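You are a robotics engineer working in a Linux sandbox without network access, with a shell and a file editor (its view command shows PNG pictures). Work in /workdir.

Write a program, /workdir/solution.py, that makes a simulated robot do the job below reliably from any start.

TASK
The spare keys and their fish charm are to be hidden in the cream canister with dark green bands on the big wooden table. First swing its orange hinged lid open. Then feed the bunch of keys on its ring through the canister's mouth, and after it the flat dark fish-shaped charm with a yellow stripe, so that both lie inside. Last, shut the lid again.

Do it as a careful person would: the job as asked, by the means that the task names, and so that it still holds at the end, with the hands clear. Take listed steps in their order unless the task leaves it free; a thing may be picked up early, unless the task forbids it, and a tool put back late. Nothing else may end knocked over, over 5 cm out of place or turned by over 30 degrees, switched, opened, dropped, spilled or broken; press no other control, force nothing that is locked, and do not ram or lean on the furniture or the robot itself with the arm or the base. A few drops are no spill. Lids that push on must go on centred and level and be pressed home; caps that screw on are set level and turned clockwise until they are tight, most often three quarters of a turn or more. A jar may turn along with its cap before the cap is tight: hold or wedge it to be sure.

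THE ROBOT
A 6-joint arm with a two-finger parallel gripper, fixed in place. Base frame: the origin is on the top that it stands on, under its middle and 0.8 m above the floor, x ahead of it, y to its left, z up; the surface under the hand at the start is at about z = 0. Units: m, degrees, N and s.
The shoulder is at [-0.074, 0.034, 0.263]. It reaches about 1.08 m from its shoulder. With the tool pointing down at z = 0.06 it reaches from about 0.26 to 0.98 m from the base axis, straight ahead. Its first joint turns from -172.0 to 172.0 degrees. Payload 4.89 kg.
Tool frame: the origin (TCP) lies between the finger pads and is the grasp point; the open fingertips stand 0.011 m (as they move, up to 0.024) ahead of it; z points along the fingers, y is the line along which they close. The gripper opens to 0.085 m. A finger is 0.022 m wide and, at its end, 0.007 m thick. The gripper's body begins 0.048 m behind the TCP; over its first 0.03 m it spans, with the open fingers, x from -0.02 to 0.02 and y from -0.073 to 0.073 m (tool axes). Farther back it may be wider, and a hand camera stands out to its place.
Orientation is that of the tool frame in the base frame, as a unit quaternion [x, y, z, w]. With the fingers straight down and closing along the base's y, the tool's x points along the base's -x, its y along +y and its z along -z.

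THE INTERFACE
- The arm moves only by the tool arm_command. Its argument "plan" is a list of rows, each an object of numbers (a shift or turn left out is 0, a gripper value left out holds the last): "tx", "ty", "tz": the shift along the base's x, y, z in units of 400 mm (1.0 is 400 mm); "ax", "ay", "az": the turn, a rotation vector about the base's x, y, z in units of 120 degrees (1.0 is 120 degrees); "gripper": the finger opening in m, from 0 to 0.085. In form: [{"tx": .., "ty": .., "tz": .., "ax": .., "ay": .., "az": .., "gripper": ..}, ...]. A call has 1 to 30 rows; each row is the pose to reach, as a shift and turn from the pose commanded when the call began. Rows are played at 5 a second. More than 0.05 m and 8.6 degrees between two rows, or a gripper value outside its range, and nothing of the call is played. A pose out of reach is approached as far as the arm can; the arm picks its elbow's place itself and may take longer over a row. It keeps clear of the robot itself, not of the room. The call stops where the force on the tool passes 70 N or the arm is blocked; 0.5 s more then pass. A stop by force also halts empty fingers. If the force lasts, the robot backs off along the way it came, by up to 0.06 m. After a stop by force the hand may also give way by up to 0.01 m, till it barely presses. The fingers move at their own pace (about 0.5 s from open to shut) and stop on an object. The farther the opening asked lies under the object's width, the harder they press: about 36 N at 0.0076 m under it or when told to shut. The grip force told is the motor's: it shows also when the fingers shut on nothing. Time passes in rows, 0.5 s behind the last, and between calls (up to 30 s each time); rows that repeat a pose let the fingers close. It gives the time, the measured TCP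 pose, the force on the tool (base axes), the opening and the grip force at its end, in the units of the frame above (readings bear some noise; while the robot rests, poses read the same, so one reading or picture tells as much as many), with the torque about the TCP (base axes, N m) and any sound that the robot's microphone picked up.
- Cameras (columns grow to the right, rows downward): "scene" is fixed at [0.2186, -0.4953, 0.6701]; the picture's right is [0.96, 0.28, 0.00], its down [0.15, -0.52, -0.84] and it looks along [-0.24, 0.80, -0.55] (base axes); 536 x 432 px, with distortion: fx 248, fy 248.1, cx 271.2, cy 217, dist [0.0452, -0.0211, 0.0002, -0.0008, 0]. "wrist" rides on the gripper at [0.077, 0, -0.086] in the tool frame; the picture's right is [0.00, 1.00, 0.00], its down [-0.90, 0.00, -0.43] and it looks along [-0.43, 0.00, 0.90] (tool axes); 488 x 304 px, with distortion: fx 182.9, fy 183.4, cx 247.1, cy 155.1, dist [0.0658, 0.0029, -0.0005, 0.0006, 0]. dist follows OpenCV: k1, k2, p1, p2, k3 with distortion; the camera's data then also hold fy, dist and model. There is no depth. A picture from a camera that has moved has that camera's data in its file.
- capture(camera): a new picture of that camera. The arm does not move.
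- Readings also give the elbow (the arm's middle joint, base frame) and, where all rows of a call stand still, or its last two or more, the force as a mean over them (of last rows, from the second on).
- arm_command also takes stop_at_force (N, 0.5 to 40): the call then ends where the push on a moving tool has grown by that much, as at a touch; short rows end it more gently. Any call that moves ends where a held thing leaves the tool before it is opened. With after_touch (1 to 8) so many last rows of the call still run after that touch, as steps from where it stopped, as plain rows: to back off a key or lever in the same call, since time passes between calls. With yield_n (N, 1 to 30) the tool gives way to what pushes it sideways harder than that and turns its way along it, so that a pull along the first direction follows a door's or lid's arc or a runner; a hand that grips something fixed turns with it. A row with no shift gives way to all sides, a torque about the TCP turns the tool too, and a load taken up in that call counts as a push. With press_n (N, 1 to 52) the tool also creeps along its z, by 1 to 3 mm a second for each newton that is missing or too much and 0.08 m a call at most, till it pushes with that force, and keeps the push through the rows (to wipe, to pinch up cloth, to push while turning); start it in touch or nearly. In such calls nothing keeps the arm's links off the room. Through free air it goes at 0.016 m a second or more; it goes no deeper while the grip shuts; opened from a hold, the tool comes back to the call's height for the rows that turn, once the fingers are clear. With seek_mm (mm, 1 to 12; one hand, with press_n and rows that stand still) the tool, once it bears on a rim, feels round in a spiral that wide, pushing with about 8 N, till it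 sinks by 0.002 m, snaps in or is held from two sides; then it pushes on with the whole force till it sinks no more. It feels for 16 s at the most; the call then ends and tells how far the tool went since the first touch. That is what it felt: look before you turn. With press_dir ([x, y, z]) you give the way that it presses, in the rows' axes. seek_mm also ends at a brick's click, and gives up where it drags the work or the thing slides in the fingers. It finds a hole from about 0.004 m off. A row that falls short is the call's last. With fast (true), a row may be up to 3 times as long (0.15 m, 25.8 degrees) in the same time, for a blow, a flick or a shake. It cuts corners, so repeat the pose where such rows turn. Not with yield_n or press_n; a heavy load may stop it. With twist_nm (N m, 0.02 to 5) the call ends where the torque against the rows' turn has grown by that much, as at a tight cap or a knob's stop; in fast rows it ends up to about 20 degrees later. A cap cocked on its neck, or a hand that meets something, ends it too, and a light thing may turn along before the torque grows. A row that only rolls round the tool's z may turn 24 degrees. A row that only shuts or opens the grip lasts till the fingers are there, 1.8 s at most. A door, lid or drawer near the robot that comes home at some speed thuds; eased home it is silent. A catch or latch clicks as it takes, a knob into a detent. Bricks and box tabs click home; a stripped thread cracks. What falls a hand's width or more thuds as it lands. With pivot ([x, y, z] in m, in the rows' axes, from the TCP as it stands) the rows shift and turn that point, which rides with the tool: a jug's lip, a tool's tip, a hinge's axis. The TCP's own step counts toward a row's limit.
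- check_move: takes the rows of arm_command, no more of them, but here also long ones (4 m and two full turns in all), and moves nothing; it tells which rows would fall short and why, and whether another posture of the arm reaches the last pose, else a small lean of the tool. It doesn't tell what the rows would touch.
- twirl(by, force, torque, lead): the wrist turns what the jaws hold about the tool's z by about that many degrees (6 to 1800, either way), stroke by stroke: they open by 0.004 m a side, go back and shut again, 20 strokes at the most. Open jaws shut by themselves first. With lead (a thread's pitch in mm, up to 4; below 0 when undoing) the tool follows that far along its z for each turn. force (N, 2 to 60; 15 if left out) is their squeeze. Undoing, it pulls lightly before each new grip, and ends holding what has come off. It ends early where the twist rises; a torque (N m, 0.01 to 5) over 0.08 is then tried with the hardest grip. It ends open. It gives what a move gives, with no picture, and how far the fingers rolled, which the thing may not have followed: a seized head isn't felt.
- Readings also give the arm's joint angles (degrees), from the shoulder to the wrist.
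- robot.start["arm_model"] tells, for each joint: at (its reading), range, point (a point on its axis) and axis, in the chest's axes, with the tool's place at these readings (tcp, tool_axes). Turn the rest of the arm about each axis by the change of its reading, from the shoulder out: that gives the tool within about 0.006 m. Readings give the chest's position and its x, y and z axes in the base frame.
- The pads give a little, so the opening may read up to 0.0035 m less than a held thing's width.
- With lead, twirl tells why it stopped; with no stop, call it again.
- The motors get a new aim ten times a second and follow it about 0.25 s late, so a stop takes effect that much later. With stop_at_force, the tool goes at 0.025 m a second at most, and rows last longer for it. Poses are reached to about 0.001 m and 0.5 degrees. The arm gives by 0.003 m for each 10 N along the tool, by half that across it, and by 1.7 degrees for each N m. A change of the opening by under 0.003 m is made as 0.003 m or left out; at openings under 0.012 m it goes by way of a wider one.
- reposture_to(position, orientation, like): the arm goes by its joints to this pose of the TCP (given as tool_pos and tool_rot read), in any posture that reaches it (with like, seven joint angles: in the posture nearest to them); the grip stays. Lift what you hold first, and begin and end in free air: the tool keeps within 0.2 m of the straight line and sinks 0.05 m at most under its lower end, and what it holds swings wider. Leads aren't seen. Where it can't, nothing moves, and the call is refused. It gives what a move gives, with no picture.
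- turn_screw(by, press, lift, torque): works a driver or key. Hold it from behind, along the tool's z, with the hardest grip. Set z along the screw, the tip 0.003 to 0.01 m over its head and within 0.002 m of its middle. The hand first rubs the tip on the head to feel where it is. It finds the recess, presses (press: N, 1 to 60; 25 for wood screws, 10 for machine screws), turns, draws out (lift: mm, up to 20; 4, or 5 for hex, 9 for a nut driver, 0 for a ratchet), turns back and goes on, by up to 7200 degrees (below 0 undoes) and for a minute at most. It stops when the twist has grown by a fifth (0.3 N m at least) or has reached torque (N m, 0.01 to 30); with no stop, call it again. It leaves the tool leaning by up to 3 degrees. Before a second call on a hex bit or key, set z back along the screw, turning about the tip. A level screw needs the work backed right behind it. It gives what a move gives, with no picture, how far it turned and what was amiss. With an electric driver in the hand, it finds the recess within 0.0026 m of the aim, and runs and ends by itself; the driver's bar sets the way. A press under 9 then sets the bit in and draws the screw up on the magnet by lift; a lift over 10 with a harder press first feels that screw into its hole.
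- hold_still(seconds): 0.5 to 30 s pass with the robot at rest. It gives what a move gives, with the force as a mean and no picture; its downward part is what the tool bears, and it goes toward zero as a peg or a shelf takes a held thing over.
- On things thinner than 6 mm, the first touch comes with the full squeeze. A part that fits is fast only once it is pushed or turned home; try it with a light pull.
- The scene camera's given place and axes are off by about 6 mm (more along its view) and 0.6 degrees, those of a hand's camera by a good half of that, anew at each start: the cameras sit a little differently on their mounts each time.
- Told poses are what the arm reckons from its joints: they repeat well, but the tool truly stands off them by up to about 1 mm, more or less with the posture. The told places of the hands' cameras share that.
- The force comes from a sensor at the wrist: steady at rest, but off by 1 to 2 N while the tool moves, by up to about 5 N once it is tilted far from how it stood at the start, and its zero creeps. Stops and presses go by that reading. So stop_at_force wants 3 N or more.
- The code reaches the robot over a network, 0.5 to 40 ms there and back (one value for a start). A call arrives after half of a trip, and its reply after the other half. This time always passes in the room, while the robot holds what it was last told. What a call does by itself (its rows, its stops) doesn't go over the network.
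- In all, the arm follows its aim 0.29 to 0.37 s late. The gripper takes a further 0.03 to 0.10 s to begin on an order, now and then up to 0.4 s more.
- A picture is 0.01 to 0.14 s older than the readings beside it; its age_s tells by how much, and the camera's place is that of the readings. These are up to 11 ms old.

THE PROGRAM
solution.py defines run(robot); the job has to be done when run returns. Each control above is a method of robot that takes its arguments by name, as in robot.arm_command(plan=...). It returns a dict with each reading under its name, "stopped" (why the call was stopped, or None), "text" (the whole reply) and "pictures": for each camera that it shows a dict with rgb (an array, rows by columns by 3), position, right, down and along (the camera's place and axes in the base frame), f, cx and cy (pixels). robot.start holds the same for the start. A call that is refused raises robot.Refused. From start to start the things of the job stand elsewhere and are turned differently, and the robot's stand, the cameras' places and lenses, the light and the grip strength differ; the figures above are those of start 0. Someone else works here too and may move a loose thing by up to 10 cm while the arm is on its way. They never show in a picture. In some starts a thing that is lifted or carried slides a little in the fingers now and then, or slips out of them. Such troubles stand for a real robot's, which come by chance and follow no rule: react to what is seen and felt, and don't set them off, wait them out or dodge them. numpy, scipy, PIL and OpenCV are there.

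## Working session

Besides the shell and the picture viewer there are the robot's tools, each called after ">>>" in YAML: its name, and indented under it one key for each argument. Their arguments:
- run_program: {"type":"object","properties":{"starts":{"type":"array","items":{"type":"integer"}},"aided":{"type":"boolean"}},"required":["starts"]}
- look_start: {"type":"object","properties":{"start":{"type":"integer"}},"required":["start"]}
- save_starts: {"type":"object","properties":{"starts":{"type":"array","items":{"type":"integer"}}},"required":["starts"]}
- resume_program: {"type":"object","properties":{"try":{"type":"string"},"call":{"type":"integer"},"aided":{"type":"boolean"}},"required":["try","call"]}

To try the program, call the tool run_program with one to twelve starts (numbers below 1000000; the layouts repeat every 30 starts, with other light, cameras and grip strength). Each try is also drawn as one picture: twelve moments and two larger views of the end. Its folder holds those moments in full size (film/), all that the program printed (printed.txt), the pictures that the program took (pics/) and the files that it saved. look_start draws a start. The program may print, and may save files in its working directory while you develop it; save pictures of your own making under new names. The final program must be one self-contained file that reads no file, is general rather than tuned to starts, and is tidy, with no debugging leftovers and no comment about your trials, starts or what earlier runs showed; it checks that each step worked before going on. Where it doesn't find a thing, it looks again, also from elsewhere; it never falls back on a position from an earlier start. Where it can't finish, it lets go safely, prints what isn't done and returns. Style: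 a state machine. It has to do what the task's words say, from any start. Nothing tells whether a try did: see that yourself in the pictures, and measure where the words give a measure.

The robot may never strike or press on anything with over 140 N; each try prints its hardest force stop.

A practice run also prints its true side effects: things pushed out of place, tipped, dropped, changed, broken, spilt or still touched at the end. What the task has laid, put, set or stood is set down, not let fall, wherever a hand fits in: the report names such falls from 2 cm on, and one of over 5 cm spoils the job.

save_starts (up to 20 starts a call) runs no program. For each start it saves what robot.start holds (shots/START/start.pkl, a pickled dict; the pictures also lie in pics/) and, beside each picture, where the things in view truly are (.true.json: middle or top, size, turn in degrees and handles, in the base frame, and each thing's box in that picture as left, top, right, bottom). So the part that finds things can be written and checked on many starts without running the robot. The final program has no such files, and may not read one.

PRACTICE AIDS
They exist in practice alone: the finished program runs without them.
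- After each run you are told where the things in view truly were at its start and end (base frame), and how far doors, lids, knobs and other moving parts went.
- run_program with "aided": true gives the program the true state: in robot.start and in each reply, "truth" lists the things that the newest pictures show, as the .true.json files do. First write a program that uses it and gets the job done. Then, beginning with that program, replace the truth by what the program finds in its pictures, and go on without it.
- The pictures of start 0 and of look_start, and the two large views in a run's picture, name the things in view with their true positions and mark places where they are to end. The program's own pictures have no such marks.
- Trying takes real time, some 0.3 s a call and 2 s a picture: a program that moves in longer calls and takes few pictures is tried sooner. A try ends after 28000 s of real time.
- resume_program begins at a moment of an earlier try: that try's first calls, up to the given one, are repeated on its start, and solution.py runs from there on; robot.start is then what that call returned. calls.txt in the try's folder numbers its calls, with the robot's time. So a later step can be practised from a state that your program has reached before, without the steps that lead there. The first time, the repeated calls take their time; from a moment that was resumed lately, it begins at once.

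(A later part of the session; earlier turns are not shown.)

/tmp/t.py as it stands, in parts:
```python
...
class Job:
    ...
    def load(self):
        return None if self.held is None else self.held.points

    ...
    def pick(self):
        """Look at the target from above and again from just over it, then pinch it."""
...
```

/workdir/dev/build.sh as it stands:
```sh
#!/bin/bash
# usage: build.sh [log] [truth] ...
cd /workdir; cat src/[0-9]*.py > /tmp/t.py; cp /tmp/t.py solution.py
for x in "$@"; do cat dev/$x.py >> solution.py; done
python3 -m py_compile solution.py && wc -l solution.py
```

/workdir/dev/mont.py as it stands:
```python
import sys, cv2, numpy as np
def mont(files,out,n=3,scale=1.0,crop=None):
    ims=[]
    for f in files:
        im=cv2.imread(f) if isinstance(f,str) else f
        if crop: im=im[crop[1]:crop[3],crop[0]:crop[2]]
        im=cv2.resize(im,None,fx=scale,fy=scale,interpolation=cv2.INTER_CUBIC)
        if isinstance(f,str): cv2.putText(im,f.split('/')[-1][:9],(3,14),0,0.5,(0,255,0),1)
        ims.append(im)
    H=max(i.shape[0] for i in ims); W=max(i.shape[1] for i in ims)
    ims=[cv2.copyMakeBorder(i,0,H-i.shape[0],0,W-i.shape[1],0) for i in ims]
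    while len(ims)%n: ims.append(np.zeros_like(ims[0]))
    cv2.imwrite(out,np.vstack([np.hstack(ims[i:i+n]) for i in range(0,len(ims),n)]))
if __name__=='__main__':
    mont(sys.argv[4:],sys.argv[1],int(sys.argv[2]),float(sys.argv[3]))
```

```bash
cd /workdir; grep -n "" runs/034_start203/log.txt | sed -n '/== pick/,/== check_inside/p' | head -75 | cut -c1-250; echo; head -12 runs/034_start211/log.txt | cut -c1-200; grep -n -B8 -A8 "clearly" runs/034_start201/log.txt | cut -c1-220; grep -c "caught" runs/*/printed.txt | grep -v ":0"
```

```text
54:== pick bunch of keys can 0.6151 0.0193 yaw -93.3 lid 106.1 cpu 11.6
55:    30 t78.1 rows 4 {'stop_at_force': 7.0} p [ 0.505  -0.0063  0.241 ] err [-0.2 -0.2 -0.5] F [0.2, 0.4, 0.7] op 0.0  
56:    31 t80.7 rows 10  p [ 0.3832 -0.0824  0.1212] err [ 0.  -0.1 -0.2] F [-0.5, 0.0, 1.3] op 0.0  
57:   pic 32 eye [ 0.3826 -0.1345  0.2239] keys [0.384, -0.138, 0.003] 74.0/0 gnet [0.793, -0.05, 0.003] 180.0/0 ster [0.616, 0.019, 0.065] -3.0/0  lid [0.619, 0.09, 0.183] 106.7/None
58:      follow_canister None
59:      mark_shift [ 2.   0.9 -0. ]
60:      find bunch of keys 0.3838 -0.1362 yaw 75.0 face 0
61:    33 t83.1 rows 6  p [ 0.3918 -0.1055  0.0739] err [-0.2 -0.2 -0.3] F [0.0, 0.7, 0.6] op 0.0168  
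62:   pic 34 eye [ 0.3717 -0.1782  0.1607] keys [0.384, -0.138, 0.003] 74.0/0 gnet [0.793, -0.05, 0.003] 180.0/0 ster [0.616, 0.019, 0.065] -3.0/0  lid [0.619, 0.09, 0.183] 106.7/None
63:      follow_canister None
64:      mark_shift [ 1.6  0.  -0. ]
65:      find bunch of keys 0.3838 -0.1362 yaw 75.0 face 0
66:      grasp 0.032 0.0 180 tilt 0 cost 0.10
67:    35 t84.3 rows 1  p [ 0.3919 -0.1055  0.059 ] err [-0.1 -0.2 -0.1] F [-0.3, 0.2, 0.2] op 0.0168  
68:MOVED call 35 t 84 pick bunch of keys [0.384, -0.138] 74.0 -> [0.39, -0.138] 74.0 tool [ 0.39 -0.11  0.07] [ 0.39 -0.11  0.06]
69:    36 t86.4 rows 7 {'stop_at_force': 4.0} p [ 0.3919 -0.1055  0.0334] err [-0.1 -0.2  0.3] F [-0.1, 0.1, 0.9] op 0.0168  
70:MOVED call 36 t 86 pick bunch of keys [0.39, -0.138] 74.0 -> [0.463, -0.132] 73.0 tool [ 0.39 -0.11  0.06] [ 0.39 -0.11  0.03]
71:    37 t89.3 rows 15 {'stop_at_force': 4.0} p [ 0.3917 -0.1056  0.0243] err [-0.3 -0.3  5.2] F [-0.4, 0.4, 1.3] op 0.0168 stopped in row 12: the force on the tool changed b 
72:    38 t90.2 rows 1  p [ 0.3926 -0.1051  0.0253] err [0.6 0.2 0.3] F [-0.2, 0.4, 0.0] op 0.0168  
73:    39 t91.5 rows 2  p [ 0.3926 -0.1051  0.0253] err [0.6 0.2 0.3] F [-0.1, 0.2, 0.3] op 0.0  
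74:    40 t92.3 rows 1  p [ 0.3927 -0.1049  0.0272] err [ 0.1  0.2 -0.1] F [-0.7, 0.4, 0.0] op 0.0168  
75:    41 t93.6 rows 3  p [ 0.3927 -0.1047  0.0777] err [0.1 0.4 0.4] F [-0.7, 0.8, -0.2] op 0.0168  
76:PICK: the fingers missed the bunch of keys
77:== pick bunch of keys can 0.6151 0.0193 yaw -93.3 lid 106.1 cpu 12.8
78:    42 t96.2 rows 8  p [ 0.3702 -0.0838  0.121 ] err [ 0.4  0.4 -0.4] F [0.7, 0.5, 0.1] op 0.0168  
79:   pic 43 eye [ 0.3838 -0.1347  0.2233] keys [0.463, -0.132, 0.003] 73.0/0 gnet [0.793, -0.05, 0.003] 180.0/0 ster [0.616, 0.019, 0.065] -3.0/0  lid [0.619, 0.09, 0.183] 106.7/None
80:      follow_canister None
81:      mark_shift [ 1.9  0.9 -0. ]
82:      find bunch of keys 0.4633 -0.1302 yaw 75.0 face 0
83:    44 t98.5 rows 6  p [ 0.4432 -0.1     0.1409] err [ 0.7  0.3 -0. ] F [-0.2, 0.0, 0.6] op 0.0168  
84:    45 t102.3 rows 4 {'stop_at_force': 7.0} p [ 0.4427 -0.1004  0.0742] err [ 0.2 -0.1 -0. ] F [-0.3, -0.1, 1.1] op 0.0168  
85:   pic 46 eye [ 0.4644 -0.1731  0.1603] keys [0.463, -0.132, 0.003] 73.0/0 gnet [0.793, -0.05, 0.003] 180.0/0 ster [0.616, 0.019, 0.065] -3.0/0  lid [0.619, 0.09, 0.183] 106.7/None
86:      follow_canister None
87:      mark_shift [ 1.7  0.6 -0. ]
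88:      find bunch of keys 0.4633 -0.1302 yaw 74.0 face 0
89:      grasp 0.0235 0.0278 212 tilt 0 cost 0.72
90:    47 t103.5 rows 1  p [ 0.4433 -0.0997  0.0586] err [ 0.3  0.3 -0.5] F [-0.2, -0.2, 1.4] op 0.0168  
91:    48 t105.6 rows 7 {'stop_at_force': 4.0} p [ 0.4433 -0.0999  0.033 ] err [ 0.3  0.1 -0.1] F [-0.2, 0.4, 1.4] op 0.0168  
92:    49 t108.6 rows 15 {'stop_at_force': 4.0} p [ 0.4437 -0.0996  0.0242] err [0.7 0.4 5.1] F [0.0, 1.2, 1.4] op 0.0168 stopped in row 12: the force on the tool changed b 
93:    50 t109.5 rows 1  p [ 0.4424 -0.1002  0.025 ] err [-0.6 -0.2  0.1] F [-0.6, 0.4, 0.9] op 0.0168  
94:    51 t110.8 rows 2  p [ 0.4424 -0.1002  0.0249] err [-0.6 -0.2  0. ] F [-1.0, 0.8, 0.6] op 0.0083  
95:    52 t112.6 rows 6  p [ 0.4418 -0.1002  0.0751] err [-0.6  0.   0.2] F [-0.3, 0.1, -0.3] op 0.0083  
96:== feed bunch of keys can 0.6151 0.0193 yaw -93.3 lid 106.1 cpu 14.0
97:    53 t115.6 rows 6  p [ 0.4676 -0.0872  0.1772] err [-0.6  0.5  0.1] F [-0.7, 0.0, 0.0] op 0.0083  
98:    54 t124.8 rows 16 {'stop_at_force': 7.0} p [0.6168 0.0365 0.2073] err [-0.6 -0.2 -0.2] F [-0.8, -0.2, 0.3] op 0.0083  
99:   pic 55 eye [ 0.5473 -0.0366  0.263 ] keys [0.607, 0.01, 0.175] 13.0/20 gnet [0.793, -0.05, 0.003] 180.0/0 ster [0.616, 0.019, 0.065] -3.0/0  lid [0.619, 0.09, 0.183] 106.7/None
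100:      follow_canister 0.6154 0.0196 yaw -92.9 lid 106.3
101:      mark_shift [-0.2  0.4 -0. ]
102:    56 t126.3 rows 3 {'stop_at_force': 7.0} p [0.6168 0.0365 0.2074] err [-0.7 -0.3  0.1] F [-0.9, -0.3, -0.1] op 0.0083  
103:    57 t128.9 rows 11 {'stop_at_force': 3.0} p [0.6171 0.0368 0.1743] err [-0.4 -0.  11. ] F [-0.9, 0.3, -0.4] op 0.0083 stopped in row 11: the force on the tool changed b 
104:    58 t130.4 rows 4  p [0.6173 0.0372 0.2076] err [-0.2  0.4  0.3] F [-0.3, 1.2, -0.5] op 0.0083  
105:FEED: the bunch of keys caught on the rim
106:== feed bunch of keys can 0.6154 0.0196 yaw -93.3 lid 106.1 cpu 15.3
107:    59 t132.5 rows 3 {'stop_at_force': 7.0} p [0.6174 0.0372 0.2075] err [-0.3  0.2  0. ] F [-0.4, 1.1, -0.3] op 0.0083  
108:   pic 60 eye [ 0.5468 -0.0354  0.2621] keys [0.607, 0.01, 0.176] 13.0/17 gnet [0.793, -0.05, 0.003] 180.0/0 ster [0.616, 0.019, 0.065] -3.0/0  lid [0.62, 0.09, 0.182] 106.9/None
109:      follow_canister 0.6151 0.0198 yaw -93.1 lid 106.2
110:      mark_shift [-0.3  0.4  0. ]
111:    61 t134.9 rows 5 {'stop_at_force': 7.0} p [0.6155 0.0353 0.22  ] err [ 0.1 -0.1  0.4] F [-0.6, 0.8, -0.5] op 0.0083  
112:    62 t138.0 rows 12 {'stop_at_force': 3.0} p [0.6159 0.0353 0.1721] err [ 0.5 -0.1  0.5] F [-0.4, 0.5, -0.5] op 0.0083  
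113:    63 t140.9 rows 11 {'stop_at_force': 3.0} p [0.6157 0.0357 0.1285] err [0.3 0.3 0.9] F [-0.5, 0.1, -0.1] op 0.0083  
114:   pic 64 eye [ 0.5399 -0.0427  0.1649] keys [0.609, 0.013, 0.093] 11.0/27 gnet [0.793, -0.05, 0.003] 180.0/0 ster [0.616, 0.019, 0.065] -3.0/0  lid [0.62, 0.09, 0.182] 106.9/None
115:      follow_canister None
116:    65 t142.3 rows 2  p [0.6157 0.0357 0.1284] err [0.3 0.3 0.8] F [-0.8, 0.2, 0.1] op 0.0172  
117:    66 t144.0 rows 5  p [0.6155 0.0355 0.2195] err [ 0.1  0.1 -0.1] F [-0.8, 0.9, -0.5] op 0.0172  
118:== check_inside bunch of keys can 0.6151 0.0198 yaw -93.3 lid 106.1 cpu 17.0
122:== pick fish can 0.6151 0.0198 yaw -93.3 lid 106.1 cpu 17.3
123:    69 t152.9 rows 2 {'stop_at_force': 7.0} p [ 0.7397 -0.0166  0.1897] err [ 0.6 -0.2  0.6] F [-0.9, 0.6, 0.4] op 0.0172  
124:    70 t155.0 rows 7  p [ 0.847  -0.0504  0.1212] err [ 0.1 -0.6  0.3] F [-0.2, 1.0, 1.3] op 0.0172  
125:   pic 71 eye [ 0.7926 -0.0482  0.2237] keys [0.615, 0.023, 0.007] 16.0/0 gnet [0.793, -0.05, 0.003] 180.0/0 ster [0.616, 0.019, 0.065] -3.0/0  lid [0.62, 0.09, 0.182] 106.9/None
126:      follow_canister None
127:      mark_shift [-0.2 -0.2 -0. ]
128:      find fish 0.7921 -0.0489 yaw 180.0 face 0
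129:    72 t157.2 rows 6  p [ 0.7971 -0.049   0.1409] err [ 0.  -0.1  0.5] F [-0.3, 0.1, 0.7] op 0.0525  
130:    73 t161.0 rows 4 {'stop_at_force': 7.0} p [ 0.797  -0.049   0.0728] err [-0.1 -0.1  0.1] F [-0.1, 0.3, 0.6] op 0.0525  
131:   pic 74 eye [ 0.7194 -0.0475  0.1591] keys [0.615, 0.023, 0.007] 16.0/0 gnet [0.793, -0.05, 0.003] 180.0/0 ster [0.616, 0.019, 0.065] -3.0/0  lid [0.62, 0.09, 0.182] 106.9/None

== find_canister  None cpu 0.7
      spot_canister None
      spot_canister None
FIND_CANISTER: there is no free way to the next place
== find_canister  None cpu 1.5
     1 t4.8 rows 16  p [ 0.1595 -0.497   0.4411] err [ 0.5  0.3 -0. ] F [-0.2, 0.7, 0.6] op 0.0852  
     2 t8.4 rows 15  p [ 0.2476 -0.4256  0.3776] err [0.3 0.3 0.2] F [0.3, 0.5, 0.4] op 0.0852  
   pic 3 eye [ 0.2369 -0.3315  0.443 ] keys [0.267, -0.448, 0.003] -4.0/0 gnet [0.596, -0.667, 0.003] 135.0/0 ster [0.469, -0.525, 0.065] -57.0/0  lid [0.468, -0.526, 0.134] -0.0/None
      spot_canister 0.4765 -0.5360 yaw 0.0 lid 0.0
== measure_canister  can 0.4765 -0.5360 yaw 0.0 lid 0.0 cpu 2.0
     4 t13.1 rows 18  p [ 0.3986 -0.5341  0.2193] err [0.3 0.2 0.4] F [-0.5, 0.8, -0.2] op 0.0852  
   pic 5 eye [ 0.4469 -0.4969  0.3176] keys [0.267, -0.448, 0.003] -4.0/0 gnet [0.596, -0.667, 0.003] 135.0/0  lid [0.468, -0.526, 0.134] -0.0/None
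133-    82 t193.2 rows 15 {'stop_at_force': 8.0} p [0.1081 0.7086 0.239 ] err [ 0.3 -0.7  0.3] F [-0.9, 0.8, 0.1] op 0.0  
134-    83 t197.5 rows 14 {'stop_at_force': 8.0} p [0.054  0.7262 0.1713] err [0.3 0.1 0.2] F [-0.3, 0.8, 0.4] op 0.0  
135-    84 t200.6 rows 16 {'stop_at_force': 5.0} p [0.0538 0.7262 0.1632] err [-0.2  0.   7.9] F [-0.6, 1.0, 1.0] op 0.0 stopped in row 13: the force on the tool changed b ['heard: thud']
136-    85 t201.6 rows 2  p [0.0539 0.7262 0.1931] err [ 0.1  0.  -0.1] F [-1.1, 0.7, -0.3] op 0.0  
137-== check_canister fish can 0.0802 0.7179 yaw 162.7 lid 6.0 cpu 15.4
138-    86 t203.6 rows 6  p [0.1276 0.6905 0.2079] err [ 0.7 -0.4 -0. ] F [-0.9, 1.3, 0.2] op 0.0  
139-   pic 87 eye [0.08   0.719  0.3104] keys [0.083, 0.72, 0.007] 42.0/0 gnet [0.081, 0.723, 0.014] 173.0/3  lid [0.08, 0.717, 0.134] -0.0/None
140-      survey_canister None
141:CHECK_CANISTER: the canister does not show clearly
142-== check_canister fish can 0.0802 0.7179 yaw 162.7 lid 6.0 cpu 16.2
143-    88 t207.3 rows 11  p [0.1324 0.7317 0.2577] err [ 0.2 -0.1 -0.2] F [-1.1, 0.7, -0.1] op 0.0  
144-   pic 89 eye [0.0793 0.7192 0.3603] keys [0.083, 0.72, 0.007] 42.0/0 gnet [0.081, 0.723, 0.014] 173.0/3  lid [0.08, 0.717, 0.134] -0.0/None
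145-      survey_canister 0.0803 0.7179 yaw 161.6 lid 0.0
146-    90 t209.1 rows 2  p [0.1325 0.7319 0.2872] err [ 0.3  0.1 -0.7] F [-1.2, 0.6, 0.0] op 0.0  
runs/016_start2/printed.txt:13
runs/032_start202/printed.txt:1
runs/034_start203/printed.txt:1
```

```bash
cd /workdir; for r in runs/031* runs/034*; do echo -n "$r: "; awk '/^==/{s=$2} /heard/{printf "%s:%s ", s, $NF}' $r/log.txt; echo; done; sed -n '/== shut_lid/,$p' runs/034_start201/log.txt | cut -c1-230 | head -14
```

```text
runs/031_start116: 
runs/031_start56: feed:thud'] 
runs/031_start90: feed:thud'] shut_lid:thud'] 
runs/031_start91: shut_lid:thud'] 
runs/031_start92: 
runs/031_start93: 
runs/031_start94: shut_lid:thud'] 
runs/031_start95: 
runs/031_start96: feed:thud'] shut_lid:thud'] 
runs/031_start97: feed:thud'] 
runs/031_start98: shut_lid:thud'] 
runs/031_start99: 
runs/034_start201: feed:thud'] shut_lid:thud'] 
runs/034_start202: feed:thud'] 
runs/034_start203: 
runs/034_start211: shut_lid:thud'] 
== shut_lid fish can 0.0802 0.7179 yaw 162.7 lid 103.0 cpu 14.6
    77 t183.8 rows 17  p [0.1923 0.6827 0.2959] err [ 0.1 -0.3 -0.2] F [-1.3, 0.9, -0.2] op 0.0  
    78 t185.8 rows 3 {'stop_at_force': 7.0} p [0.1925 0.6826 0.273 ] err [ 0.3 -0.4  0.3] F [-0.8, 1.3, 0.2] op 0.0  
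   pic 79 eye [0.1371 0.7007 0.3736] keys [0.083, 0.72, 0.007] 42.0/0 gnet [0.081, 0.723, 0.014] 173.0/3 ster [0.081, 0.717, 0.065] -107.0/0  lid [0.148, 0.697, 0.183] 105.0/None
      follow_canister 0.0799 0.7186 yaw 162.8 lid 103.7
    80 t188.6 rows 10 {'stop_at_force': 4.0} p [0.1929 0.6828 0.2231] err [ 0.7 -0.2  0.4] F [-1.0, 1.5, 0.0] op 0.0  
   pic 81 eye [0.1372 0.7008 0.3239] keys [0.083, 0.72, 0.007] 42.0/0 gnet [0.081, 0.723, 0.014] 173.0/3 ster [0.081, 0.717, 0.065] -107.0/0  lid [0.148, 0.697, 0.183] 105.0/None
      follow_canister 0.0796 0.7186 yaw 162.8 lid 104.2
    82 t193.2 rows 15 {'stop_at_force': 8.0} p [0.1081 0.7086 0.239 ] err [ 0.3 -0.7  0.3] F [-0.9, 0.8, 0.1] op 0.0  
    83 t197.5 rows 14 {'stop_at_force': 8.0} p [0.054  0.7262 0.1713] err [0.3 0.1 0.2] F [-0.3, 0.8, 0.4] op 0.0  
    84 t200.6 rows 16 {'stop_at_force': 5.0} p [0.0538 0.7262 0.1632] err [-0.2  0.   7.9] F [-0.6, 1.0, 1.0] op 0.0 stopped in row 13: the force on the tool changed b ['heard: thud']
    85 t201.6 rows 2  p [0.0539 0.7262 0.1931] err [ 0.1  0.  -0.1] F [-1.1, 0.7, -0.3] op 0.0  
== check_canister fish can 0.0802 0.7179 yaw 162.7 lid 6.0 cpu 15.4
    86 t203.6 rows 6  p [0.1276 0.6905 0.2079] err [ 0.7 -0.4 -0. ] F [-0.9, 1.3, 0.2] op 0.0  
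```

```bash
cd /workdir; dev/build.sh; diff solution.py dev/solution_v1.py && echo same; cat dev/showpics.py; cat dev/inside.py | head -30
```

```text
1598 solution.py
same
import sys,json,cv2,numpy as np
run=sys.argv[1]; ims=[]
for n in sys.argv[2:]:
    im=cv2.imread(f'/workdir/runs/{run}/pics/{int(n):03d}_wrist.png'); j=json.load(open(f'/workdir/runs/{run}/pics/{int(n):03d}_wrist.json'))
    cv2.putText(im,f"{n} {j['position']}",(4,14),0,0.45,(0,255,255),1); ims.append(im)
while len(ims)%3: ims.append(ims[0]*0)
cv2.imwrite('/workdir/pics/show.png',np.vstack([np.hstack(ims[i:i+3]) for i in range(0,len(ims),3)]))
# montage of the pictures taken through the mouth (unaided runs)
import sys,glob,json,cv2,numpy as np
for a in sys.argv[1:]:
    for run in sorted(glob.glob(f'/workdir/runs/{a}*')): print(run,len(glob.glob(run+'/pics/*wrist.png')))
```

>>> run_program:
  starts: [312,313,314,315,316,317,318,319,320,321,322,323]

```text
start 312: the program ran to its end; ended at 225 s after 91 calls; force stops 0; side effects: none; picture: runs/035_start312/film.png
truly, at the start (base frame, m): tea canister lid middle [0.46, 0.49, 0.134], turned to -0.0 degrees (shut 0.0, open 110.0); bunch of keys middle [0.602, 0.432, 0.003], turned 120.0 degrees; tea canister middle [0.461, 0.489, 0.065], turned -122.0 degrees; fish magnet middle [0.632, 0.561, 0.003], turned -135.0 degrees
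truly, at the end (base frame, m): tea canister lid middle [0.461, 0.489, 0.134], turned to -0.0 degrees (shut 0.0, open 110.0); tea canister middle [0.462, 0.488, 0.065], turned -122.0 degrees; cork middle [0.318, 0.361, 0.015], turned -135.0 degrees; shelled walnut middle [0.36, 0.601, 0.006], turned -135.0 degrees; shelled walnut middle [0.386, 0.626, 0.006], turned -135.0 degrees; walnut middle [0.277, 0.49, 0.016], turned 168.0 degrees; shelled walnut middle [0.335, 0.626, 0.006], turned -135.0 degrees; walnut middle [0.247, 0.459, 0.016], turned -142.0 degrees; shelled walnut middle [0.36, 0.652, 0.006], turned -135.0 degrees; walnut middle [0.246, 0.522, 0.016], turned 35.0 degrees; walnut middle [0.216, 0.492, 0.015], turned 58.0 degrees; steel catch bowl middle [0.467, 0.764, 0.023], turned 149.0 degrees; brass pestle middle [0.237, 0.704, 0.075], turned -135.0 degrees; ripe tomato middle [0.603, 0.816, 0.023], turned -151.0 degrees
truly, parts that move: tea canister lid turns from 0 (shut) to 110 (open) degrees: -0 at the start, -0 to 104.9 on the way, -0 at the end

start 313: the program ran to its end; ended at 257 s after 114 calls; force stops 0; side effects: none; picture: runs/035_start313/film.png
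truly, at the start (base frame, m): tea canister lid middle [0.436, 0.432, 0.134], turned to -0.0 degrees (shut 0.0, open 110.0); bunch of keys middle [0.39, 0.32, 0.003], turned 148.0 degrees; tea canister middle [0.436, 0.433, 0.065], turned 34.0 degrees; fish magnet middle [0.561, 0.561, 0.003], turned -135.0 degrees; walnut middle [0.145, 0.492, 0.015], turned 58.0 degrees; walnut middle [0.176, 0.459, 0.016], turned -142.0 degrees; pomegranate middle [0.036, 0.36, 0.034], turned -66.0 degrees; walnut middle [0.176, 0.522, 0.016], turned 35.0 degrees; pomegranate middle [-0.027, 0.424, 0.034], turned 81.0 degrees; walnut middle [0.207, 0.49, 0.016], turned 168.0 degrees
truly, at the end (base frame, m): tea canister lid middle [0.52, 0.463, 0.134], turned to -0.0 degrees (shut 0.0, open 110.0); tea canister middle [0.519, 0.464, 0.065], turned 38.0 degrees; cork middle [0.247, 0.361, 0.015], turned -135.0 degrees; walnut middle [0.207, 0.49, 0.016], turned 168.0 degrees; steel catch bowl middle [0.396, 0.764, 0.023], turned 149.0 degrees; walnut middle [0.176, 0.522, 0.016], turned 35.0 degrees; walnut middle [0.176, 0.459, 0.016], turned -142.0 degrees; ripe tomato middle [0.532, 0.816, 0.023], turned -151.0 degrees; walnut middle [0.145, 0.492, 0.015], turned 58.0 degrees; brass pestle middle [0.166, 0.704, 0.075], turned -135.0 degrees; ripe tomato middle [0.484, 0.864, 0.024], turned -176.0 degrees; ripe tomato middle [0.579, 0.862, 0.024], turned -125.0 degrees
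truly, parts that move: tea canister lid turns from 0 (shut) to 110 (open) degrees: -0 at the start, -0 to 105 on the way, -0 at the end
LIFT_LID: the fingers missed the tab
CHECK_CANISTER: the canister has to be looked at in its new place
FEED: the bunch of keys slipped out of the fingers

start 314: the program ran to its end; ended at 207 s after 86 calls; force stops 0; side effects: none; picture: runs/035_start314/film.png
truly, at the start (base frame, m): tea canister lid middle [0.494, 0.477, 0.134], turned to -0.0 degrees (shut 0.0, open 110.0); bunch of keys middle [0.326, 0.284, 0.003], turned 137.0 degrees; tea canister middle [0.493, 0.478, 0.065], turned 9.0 degrees; fish magnet middle [0.702, 0.632, 0.003], turned -135.0 degrees
truly, at the end (base frame, m): tea canister lid middle [0.493, 0.478, 0.134], turned to -0.0 degrees (shut 0.0, open 110.0); tea canister middle [0.493, 0.479, 0.065], turned 9.0 degrees; cork middle [0.389, 0.431, 0.015], turned -135.0 degrees; walnut middle [0.348, 0.561, 0.016], turned 168.0 degrees; walnut middle [0.318, 0.53, 0.016], turned -142.0 degrees; walnut middle [0.317, 0.593, 0.016], turned 35.0 degrees; walnut middle [0.287, 0.563, 0.015], turned 58.0 degrees; brass pestle middle [0.307, 0.774, 0.075], turned -135.0 degrees; pomegranate middle [0.177, 0.43, 0.034], turned -66.0 degrees; steel catch bowl middle [0.537, 0.834, 0.023], turned 149.0 degrees; brass mortar middle [0.191, 0.742, 0.031], turned -135.0 degrees; pomegranate middle [0.115, 0.495, 0.034], turned 81.0 degrees; pomegranate middle [0.116, 0.369, 0.035], turned 5.0 degrees
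truly, parts that move: tea canister lid turns from 0 (shut) to 110 (open) degrees: -0 at the start, -0 to 105.8 on the way, -0 at the end

start 315: the program ran to its end; ended at 210 s after 90 calls; force stops 0; side effects: none; picture: runs/035_start315/film.png
truly, at the start (base frame, m): tea canister lid middle [0.108, 0.686, 0.134], turned to -0.0 degrees (shut 0.0, open 110.0); bunch of keys middle [0.03, 0.402, 0.003], turned -7.0 degrees; tea canister middle [0.107, 0.686, 0.065], turned 111.0 degrees; fish magnet middle [0.05, 0.843, 0.003], turned -90.0 degrees; walnut middle [-0.15, 0.543, 0.016], turned -147.0 degrees; walnut middle [-0.195, 0.544, 0.016], turned 80.0 degrees; walnut middle [-0.15, 0.5, 0.016], turned -97.0 degrees; walnut middle [-0.195, 0.501, 0.015], turned 103.0 degrees; brass pestle middle [-0.33, 0.665, 0.075], turned -90.0 degrees; cork middle [-0.03, 0.48, 0.015], turned -90.0 degrees; shelled walnut middle [-0.17, 0.68, 0.006], turned -90.0 degrees; pomegranate middle [-0.179, 0.33, 0.034], turned -21.0 degrees; shelled walnut middle [-0.206, 0.68, 0.006], turned -90.0 degrees; shelled walnut middle [-0.242, 0.68, 0.006], turned -90.0 degrees; pomegranate middle [-0.269, 0.331, 0.034], turned 126.0 degrees; shelled walnut middle [-0.17, 0.716, 0.006], turned -90.0 degrees
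truly, at the end (base frame, m): tea canister lid middle [0.108, 0.687, 0.134], turned to -0.0 degrees (shut 0.0, open 110.0); tea canister middle [0.107, 0.687, 0.065], turned 111.0 degrees; cork middle [-0.03, 0.48, 0.015], turned -90.0 degrees; shelled walnut middle [-0.17, 0.68, 0.006], turned -90.0 degrees; walnut middle [-0.15, 0.543, 0.016], turned -147.0 degrees; shelled walnut middle [-0.17, 0.716, 0.006], turned -90.0 degrees; shelled walnut middle [-0.206, 0.716, 0.006], turned -90.0 degrees; walnut middle [-0.195, 0.501, 0.015], turned 103.0 degrees; steel catch bowl middle [-0.21, 0.87, 0.023], turned -166.0 degrees; brass pestle middle [-0.33, 0.665, 0.075], turned -90.0 degrees
truly, parts that move: tea canister lid turns from 0 (shut) to 110 (open) degrees: -0 at the start, -0 to 106.8 on the way, -0 at the end

start 316: the program ran to its end; ended at 338 s after 144 calls; force stops 0; side effects: none; picture: runs/035_start316/film.png
truly, at the start (base frame, m): tea canister lid middle [0.118, 0.878, 0.134], turned to -0.0 degrees (shut 0.0, open 110.0); bunch of keys middle [0.108, 0.682, 0.003], turned 74.0 degrees; tea canister middle [0.117, 0.879, 0.065], turned 63.0 degrees; fish magnet middle [0.05, 0.993, 0.003], turned -90.0 degrees; pomegranate middle [-0.179, 0.48, 0.034], turned -21.0 degrees; pomegranate middle [-0.269, 0.481, 0.034], turned 126.0 degrees; pomegranate middle [-0.179, 0.393, 0.035], turned 50.0 degrees; pomegranate middle [-0.267, 0.393, 0.034], turned 47.0 degrees; walnut middle [-0.195, 0.651, 0.015], turned 103.0 degrees; walnut middle [-0.15, 0.65, 0.016], turned -97.0 degrees
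truly, at the end (base frame, m): tea canister lid middle [0.119, 0.88, 0.134], turned to -0.0 degrees (shut 0.0, open 110.0); tea canister middle [0.118, 0.881, 0.065], turned 62.0 degrees; shelled walnut middle [-0.17, 0.866, 0.006], turned -90.0 degrees; shelled walnut middle [-0.17, 0.83, 0.006], turned -90.0 degrees; cork middle [-0.03, 0.63, 0.015], turned -90.0 degrees; shelled walnut middle [-0.206, 0.866, 0.006], turned -90.0 degrees; shelled walnut middle [-0.206, 0.83, 0.006], turned -90.0 degrees; walnut middle [-0.15, 0.693, 0.016], turned -147.0 degrees; steel catch bowl middle [-0.21, 1.02, 0.023], turned -166.0 degrees; shelled walnut middle [-0.242, 0.866, 0.006], turned -90.0 degrees; walnut middle [-0.15, 0.65, 0.016], turned -97.0 degrees; shelled walnut middle [-0.242, 0.83, 0.006], turned -90.0 degrees; walnut middle [-0.195, 0.694, 0.016], turned 80.0 degrees; ripe tomato middle [-0.15, 1.153, 0.023], turned -106.0 degrees; walnut middle [-0.195, 0.651, 0.015], turned 103.0 degrees; brass pestle middle [-0.33, 0.815, 0.075], turned -90.0 degrees
truly, parts that move: tea canister lid turns from 0 (shut) to 110 (open) degrees: -0 at the start, -0 to 106 on the way, -0 at the end
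FEED: the bunch of keys slipped out of the fingers
FEED: the bunch of keys slipped out of the fingers

start 317: the program ran to its end; ended at 310 s after 127 calls; force stops 0; side effects: none; picture: runs/035_start317/film.png
truly, at the start (base frame, m): tea canister lid middle [0.091, 0.717, 0.134], turned to -0.0 degrees (shut 0.0, open 110.0); bunch of keys middle [0.099, 0.491, 0.003], turned 163.0 degrees; tea canister middle [0.091, 0.716, 0.065], turned -165.0 degrees; fish magnet middle [0.05, 0.893, 0.003], turned -90.0 degrees
truly, at the end (base frame, m): tea canister lid middle [0.09, 0.716, 0.134], turned to -0.0 degrees (shut 0.0, open 110.0); tea canister middle [0.09, 0.715, 0.065], turned -165.0 degrees; cork middle [-0.03, 0.53, 0.015], turned -90.0 degrees; walnut middle [-0.15, 0.593, 0.016], turned -147.0 degrees; walnut middle [-0.15, 0.55, 0.016], turned -97.0 degrees; shelled walnut middle [-0.17, 0.73, 0.006], turned -90.0 degrees; shelled walnut middle [-0.17, 0.766, 0.006], turned -90.0 degrees; walnut middle [-0.195, 0.594, 0.016], turned 80.0 degrees; walnut middle [-0.195, 0.551, 0.015], turned 103.0 degrees; shelled walnut middle [-0.206, 0.73, 0.006], turned -90.0 degrees; shelled walnut middle [-0.206, 0.766, 0.006], turned -90.0 degrees; shelled walnut middle [-0.242, 0.73, 0.006], turned -90.0 degrees; shelled walnut middle [-0.242, 0.766, 0.006], turned -90.0 degrees; pomegranate middle [-0.179, 0.38, 0.034], turned -21.0 degrees
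truly, parts that move: tea canister lid turns from 0 (shut) to 110 (open) degrees: -0 at the start, -0 to 106.5 on the way, -0 at the end
FEED: the bunch of keys slipped out of the fingers
CHECK_INSIDE: the bunch of keys did not arrive

start 318: the program ran to its end; ended at 247 s after 102 calls; force stops 0; side effects: none; picture: runs/035_start318/film.png
truly, at the start (base frame, m): tea canister lid middle [0.638, 0.49, 0.134], turned to -0.0 degrees (shut 0.0, open 110.0); bunch of keys middle [0.421, 0.523, 0.003], turned -45.0 degrees; tea canister middle [0.637, 0.49, 0.065], turned 112.0 degrees; fish magnet middle [0.702, 0.632, 0.003], turned -135.0 degrees
truly, at the end (base frame, m): tea canister lid middle [0.638, 0.491, 0.134], turned to -0.0 degrees (shut 0.0, open 110.0); tea canister middle [0.637, 0.491, 0.065], turned 113.0 degrees; cork middle [0.389, 0.431, 0.015], turned -135.0 degrees; walnut middle [0.348, 0.561, 0.016], turned 168.0 degrees; shelled walnut middle [0.431, 0.671, 0.006], turned -135.0 degrees; shelled walnut middle [0.457, 0.697, 0.006], turned -135.0 degrees; walnut middle [0.318, 0.53, 0.016], turned -142.0 degrees; shelled walnut middle [0.406, 0.697, 0.006], turned -135.0 degrees; walnut middle [0.317, 0.593, 0.016], turned 35.0 degrees; shelled walnut middle [0.431, 0.722, 0.006], turned -135.0 degrees; walnut middle [0.287, 0.563, 0.015], turned 58.0 degrees; shelled walnut middle [0.38, 0.722, 0.006], turned -135.0 degrees; shelled walnut middle [0.406, 0.748, 0.006], turned -135.0 degrees; steel catch bowl middle [0.537, 0.834, 0.023], turned 149.0 degrees; brass pestle middle [0.308, 0.774, 0.075], turned -135.0 degrees
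truly, parts that move: tea canister lid turns from 0 (shut) to 110 (open) degrees: -0 at the start, -0 to 106.4 on the way, -0 at the end
FEED: the bunch of keys slipped out of the fingers

start 319: the program ran to its end; ended at 222 s after 101 calls; force stops 0; side effects: none; picture: runs/035_start319/film.png
truly, at the start (base frame, m): tea canister lid middle [0.431, 0.47, 0.134], turned to -0.0 degrees (shut 0.0, open 110.0); bunch of keys middle [0.391, 0.285, 0.003], turned -36.0 degrees; tea canister middle [0.431, 0.471, 0.065], turned -21.0 degrees; fish magnet middle [0.667, 0.596, 0.003], turned -135.0 degrees; pomegranate middle [0.079, 0.459, 0.034], turned 81.0 degrees; pomegranate middle [0.018, 0.396, 0.034], turned 2.0 degrees; pomegranate middle [0.142, 0.395, 0.034], turned -66.0 degrees; walnut cracker lever middle [-0.126, 0.79, 0.213], turned to 98.0 degrees (shut 0.0, open 100.0); pomegranate middle [0.08, 0.334, 0.035], turned 5.0 degrees; walnut middle [0.251, 0.527, 0.015], turned 58.0 degrees; brass mortar middle [0.156, 0.707, 0.031], turned -135.0 degrees; dried lime middle [-0.021, 0.289, 0.015], turned -73.0 degrees; walnut middle [0.282, 0.495, 0.016], turned -142.0 degrees; walnut middle [0.282, 0.557, 0.016], turned 35.0 degrees; dried lime middle [0.011, 0.259, 0.015], turned 68.0 degrees; walnut middle [0.313, 0.525, 0.016], turned 168.0 degrees
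truly, at the end (base frame, m): tea canister lid middle [0.429, 0.469, 0.134], turned to -0.0 degrees (shut 0.0, open 110.0); walnut middle [0.313, 0.525, 0.016], turned 168.0 degrees; shelled walnut middle [0.396, 0.636, 0.006], turned -135.0 degrees; cork middle [0.354, 0.396, 0.015], turned -135.0 degrees; shelled walnut middle [0.421, 0.662, 0.006], turned -135.0 degrees; walnut middle [0.282, 0.495, 0.016], turned -142.0 degrees; walnut middle [0.282, 0.557, 0.016], turned 35.0 degrees; shelled walnut middle [0.37, 0.662, 0.006], turned -135.0 degrees; shelled walnut middle [0.396, 0.687, 0.006], turned -135.0 degrees; walnut middle [0.251, 0.527, 0.015], turned 58.0 degrees; shelled walnut middle [0.345, 0.687, 0.006], turned -135.0 degrees; shelled walnut middle [0.37, 0.712, 0.006], turned -135.0 degrees; brass pestle middle [0.272, 0.739, 0.075], turned -135.0 degrees; steel catch bowl middle [0.502, 0.799, 0.023], turned 149.0 degrees; pomegranate middle [0.142, 0.395, 0.034], turned -66.0 degrees; brass mortar middle [0.156, 0.707, 0.031], turned -135.0 degrees
truly, parts that move: tea canister lid turns from 0 (shut) to 110 (open) degrees: -0 at the start, -0 to 107.5 on the way, -0 at the end; walnut cracker lever turns from 0 (shut) to 100 (open) degrees: 98 at the start, 98 to 98 on the way, 98 at the end
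PICK: the fingers missed the bunch of keys

start 320: the program ran to its end; ended at 231 s after 96 calls; force stops 0; side effects: none; picture: runs/035_start320/film.png
truly, at the start (base frame, m): tea canister lid middle [0.659, 0.098, 0.134], turned to -0.0 degrees (shut 0.0, open 110.0); bunch of keys middle [0.345, 0.046, 0.003], turned 166.0 degrees; tea canister middle [0.659, 0.097, 0.065], turned -169.0 degrees; fish magnet middle [0.843, 0.0, 0.003], turned 180.0 degrees; cork middle [0.48, 0.08, 0.015], turned 180.0 degrees
truly, at the end (base frame, m): tea canister lid middle [0.677, 0.042, 0.134], turned to -0.0 degrees (shut 0.0, open 110.0); tea canister middle [0.677, 0.041, 0.065], turned -170.0 degrees; shelled walnut middle [0.716, 0.22, 0.006], turned 180.0 degrees; shelled walnut middle [0.68, 0.22, 0.006], turned 180.0 degrees; cork middle [0.48, 0.08, 0.015], turned 180.0 degrees; walnut middle [0.543, 0.2, 0.016], turned 123.0 degrees; shelled walnut middle [0.716, 0.256, 0.006], turned 180.0 degrees; shelled walnut middle [0.68, 0.256, 0.006], turned -180.0 degrees; walnut middle [0.5, 0.2, 0.016], turned 173.0 degrees; walnut middle [0.543, 0.245, 0.016], turned -10.0 degrees; shelled walnut middle [0.716, 0.292, 0.006], turned -180.0 degrees; steel catch bowl middle [0.87, 0.26, 0.023], turned 104.0 degrees; walnut middle [0.5, 0.245, 0.015], turned 13.0 degrees; brass pestle middle [0.665, 0.38, 0.075], turned -180.0 degrees; ripe tomato middle [1.003, 0.2, 0.023], turned 164.0 degrees
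truly, parts that move: tea canister lid turns from 0 (shut) to 110 (open) degrees: -0 at the start, -0 to 105.4 on the way, -0 at the end
LIFT_LID: the canister is not where it was
CHECK_CANISTER: the canister does not show clearly
CHECK_CANISTER: the canister does not show clearly

start 321: the program ran to its end; ended at 204 s after 91 calls; force stops 0; side effects: none; picture: runs/035_start321/film.png
truly, at the start (base frame, m): tea canister lid middle [0.079, 0.716, 0.134], turned to -0.0 degrees (shut 0.0, open 110.0); bunch of keys middle [0.049, 0.444, 0.003], turned -91.0 degrees; fish magnet middle [0.0, 0.843, 0.003], turned -90.0 degrees
truly, at the end (base frame, m): tea canister lid middle [0.08, 0.717, 0.134], turned to -0.0 degrees (shut 0.0, open 110.0); cork middle [-0.08, 0.48, 0.015], turned -90.0 degrees; shelled walnut middle [-0.22, 0.68, 0.006], turned -90.0 degrees; shelled walnut middle [-0.22, 0.716, 0.006], turned -90.0 degrees; walnut middle [-0.2, 0.543, 0.016], turned -147.0 degrees; walnut middle [-0.2, 0.5, 0.016], turned -97.0 degrees; shelled walnut middle [-0.256, 0.68, 0.006], turned -90.0 degrees; shelled walnut middle [-0.256, 0.716, 0.006], turned -90.0 degrees
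truly, parts that move: tea canister lid turns from 0 (shut) to 110 (open) degrees: -0 at the start, -0 to 105.5 on the way, -0 at the end
PICK: the bunch of keys did not stay in place

start 322: the program ran to its end; ended at 232 s after 108 calls; force stops 0; side effects: none; picture: runs/035_start322/film.png
truly, at the start (base frame, m): tea canister lid middle [0.472, 0.565, 0.134], turned to -0.0 degrees (shut 0.0, open 110.0); bunch of keys middle [0.676, 0.472, 0.003], turned -151.0 degrees; tea canister middle [0.472, 0.566, 0.065], turned -43.0 degrees; fish magnet middle [0.667, 0.596, 0.003], turned -135.0 degrees; cork middle [0.354, 0.396, 0.015], turned -135.0 degrees; pomegranate middle [0.142, 0.395, 0.034], turned -66.0 degrees; walnut middle [0.282, 0.495, 0.016], turned -142.0 degrees; walnut middle [0.313, 0.525, 0.016], turned 168.0 degrees; pomegranate middle [0.08, 0.334, 0.035], turned 5.0 degrees; walnut middle [0.251, 0.527, 0.015], turned 58.0 degrees; walnut middle [0.282, 0.557, 0.016], turned 35.0 degrees; pomegranate middle [0.079, 0.459, 0.034], turned 81.0 degrees
truly, at the end (base frame, m): tea canister lid middle [0.471, 0.567, 0.134], turned to -0.0 degrees (shut 0.0, open 110.0); tea canister middle [0.472, 0.568, 0.065], turned -44.0 degrees; shelled walnut middle [0.421, 0.662, 0.006], turned -135.0 degrees; shelled walnut middle [0.396, 0.636, 0.006], turned -135.0 degrees; shelled walnut middle [0.396, 0.687, 0.006], turned -135.0 degrees; shelled walnut middle [0.37, 0.662, 0.006], turned -135.0 degrees; shelled walnut middle [0.37, 0.712, 0.006], turned -135.0 degrees; steel catch bowl middle [0.502, 0.799, 0.023], turned 149.0 degrees; shelled walnut middle [0.345, 0.687, 0.006], turned -135.0 degrees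; walnut middle [0.313, 0.525, 0.016], turned 168.0 degrees; walnut middle [0.282, 0.557, 0.016], turned 35.0 degrees; brass pestle middle [0.272, 0.739, 0.075], turned -135.0 degrees; walnut middle [0.282, 0.495, 0.016], turned -142.0 degrees; cork middle [0.354, 0.396, 0.015], turned -135.0 degrees; walnut middle [0.251, 0.527, 0.015], turned 58.0 degrees; ripe tomato middle [0.639, 0.851, 0.023], turned -151.0 degrees
truly, parts that move: tea canister lid turns from 0 (shut) to 110 (open) degrees: -0 at the start, -0 to 105.5 on the way, -0 at the end
PICK: the bunch of keys did not stay in place
FEED: the bunch of keys slipped out of the fingers

start 323: the program ran to its end; ended at 224 s after 98 calls; force stops 0; side effects: none; picture: runs/035_start323/film.png
truly, at the start (base frame, m): tea canister lid middle [0.616, 0.018, 0.134], turned to -0.0 degrees (shut 0.0, open 110.0); bunch of keys middle [0.384, -0.138, 0.003], turned 74.0 degrees; tea canister middle [0.616, 0.019, 0.065], turned -2.0 degrees; fish magnet middle [0.793, -0.05, 0.003], turned 180.0 degrees
truly, at the end (base frame, m): tea canister lid middle [0.568, 0.075, 0.134], turned to -0.0 degrees (shut 0.0, open 110.0); tea canister middle [0.568, 0.077, 0.065], turned -6.0 degrees; walnut middle [0.493, 0.15, 0.016], turned 123.0 degrees; walnut middle [0.493, 0.195, 0.016], turned -10.0 degrees; shelled walnut middle [0.63, 0.17, 0.006], turned 180.0 degrees; shelled walnut middle [0.63, 0.206, 0.006], turned -180.0 degrees; walnut middle [0.45, 0.15, 0.016], turned 173.0 degrees; shelled walnut middle [0.666, 0.17, 0.006], turned 180.0 degrees; walnut middle [0.45, 0.195, 0.015], turned 13.0 degrees; shelled walnut middle [0.666, 0.206, 0.006], turned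 180.0 degrees; shelled walnut middle [0.63, 0.242, 0.006], turned -180.0 degrees; brass pestle middle [0.615, 0.33, 0.075], turned -180.0 degrees; shelled walnut middle [0.666, 0.242, 0.006], turned -180.0 degrees; cork middle [0.43, 0.03, 0.015], turned 180.0 degrees; brass mortar middle [0.51, 0.39, 0.031], turned -180.0 degrees; steel catch bowl middle [0.82, 0.21, 0.023], turned 104.0 degrees
truly, parts that move: tea canister lid turns from 0 (shut) to 110 (open) degrees: -0 at the start, -0 to 105 on the way, -0 at the end
CHECK_CANISTER: the canister has to be looked at in its new place
```

```bash
cd /workdir; cat > dev/inside.py <<'EOF'
# montage for unaided runs: the last picture straight through the mouth, and the last picture of all
import sys,glob,json,cv2,numpy as np
sys.path.insert(0,'/workdir/dev')
from mont import mont
ims=[]
def crop(f,P,size=0.075):
    j=json.load(open(f[:-3]+'json')); im=cv2.imread(f); A=np.array([j['right'],j['down'],j['along']]); q=A@(P-np.array(j['position']))
    c=np.array([j['cx']+j['f']*q[0]/q[2],j['cy']+j['f']*q[1]/q[2]]); r=j['f']*size/q[2]; s=200/(2*r)
    return cv2.warpAffine(im,np.float32([[s,0,100-s*c[0]],[0,s,100-s*c[1]]]),(200,200),flags=cv2.INTER_CUBIC)
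for run in [r for a in sys.argv[1:] for r in sorted(glob.glob(f'/workdir/runs/{a}*'))]:
    F=sorted(glob.glob(run+'/pics/*wrist.png')); J=[json.load(open(f[:-3]+'json')) for f in F]
    def aim(j,z):
        e=np.array(j['position']); return np.array([e[0],e[1],z])
    top=aim(J[-1],0.135); pick=None
    for f,j in list(zip(F,J))[::-1]:
        e=np.array(j['position'])
        if abs(e[2]-0.30)<0.008 and np.linalg.norm(e[:2]-top[:2])<0.06: pick=f; break
    a=crop(pick,aim(json.load(open(pick[:-3]+'json')),0.01),0.06) if pick else np.zeros((200,200,3),np.uint8)
    a=np.uint8(np.clip(a*(170/max(np.percentile(a[60:140,60:140],85),1)),0,255))
    cv2.putText(a,run.split('start')[1]+' '+(pick or '')[-13:-10],(3,14),0,0.5,(0,0,255),2); ims+=[a,crop(F[-1],top,0.1)]
mont(ims,'/workdir/pics/inside.png',8)
EOF
python3 dev/inside.py 035
```

```text
(no output)
```

View /workdir/pics/inside.png

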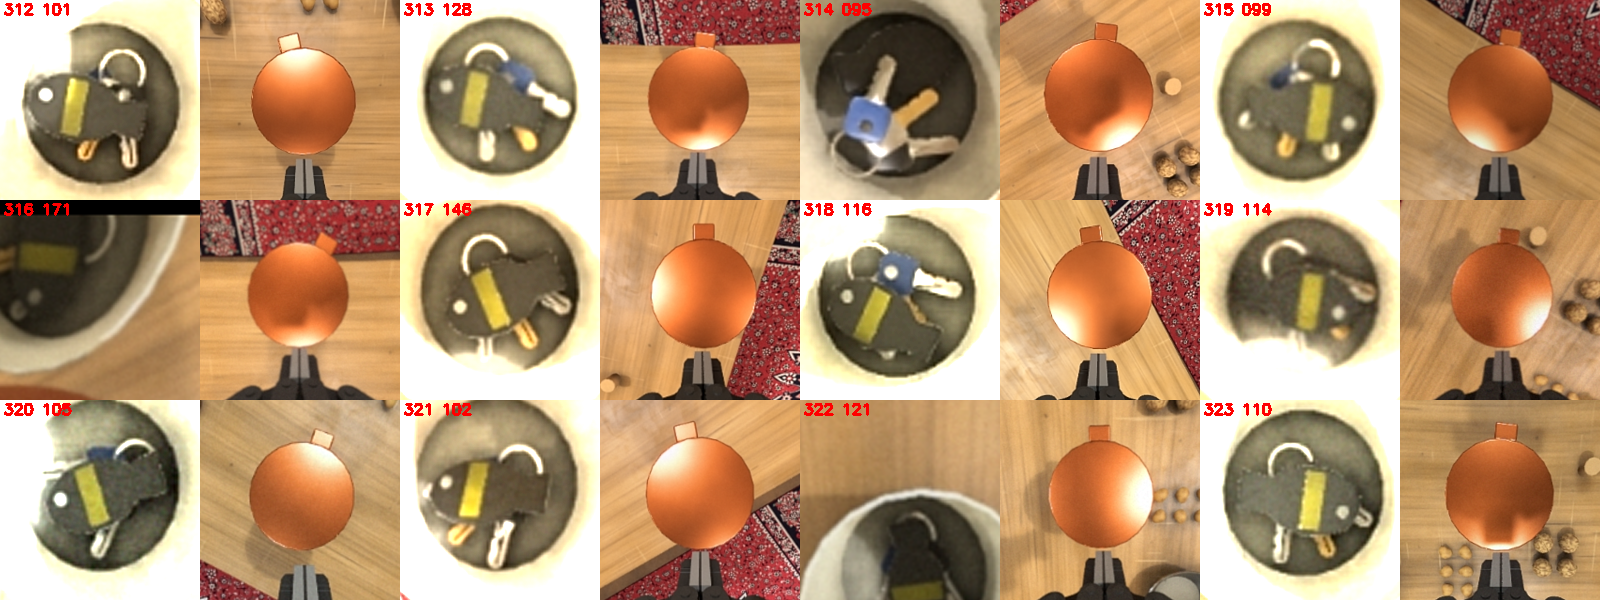

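```bash
cd /workdir; ls runs/035_start314/pics/*wrist.png | tr '\n' ' ' | sed 's#runs/035_start314/pics/##g'; python3 - <<'EOF'
import cv2,glob,numpy as np,json
F=sorted(glob.glob('/workdir/runs/035_start314/pics/*wrist.png'))
ims=[]
for f in F[-9:-1]:
    im=cv2.imread(f); j=json.load(open(f[:-3]+'json')); im=np.uint8(255*(im/255.)**0.7); cv2.putText(im,f[-13:-10]+str(j['position']),(4,14),0,0.45,(0,0,255),1); ims.append(im)
big=cv2.resize(cv2.imread(F[-4])[70:200,140:348],(488,304),interpolation=cv2.INTER_CUBIC); ims.append(np.uint8(255*(big/255.)**0.55))
cv2.imwrite('/workdir/pics/show.png',np.vstack([np.hstack(ims[i:i+3]) for i in range(0,9,3)]))
EOF
```

```text
000_wrist.png 002_wrist.png 005_wrist.png 009_wrist.png 013_wrist.png 027_wrist.png 029_wrist.png 036_wrist.png 040_wrist.png 043_wrist.png 055_wrist.png 060_wrist.png 067_wrist.png 071_wrist.png 075_wrist.png 086_wrist.png 089_wrist.png 095_wrist.png 099_wrist.png 101_wrist.png 108_wrist.png 
```

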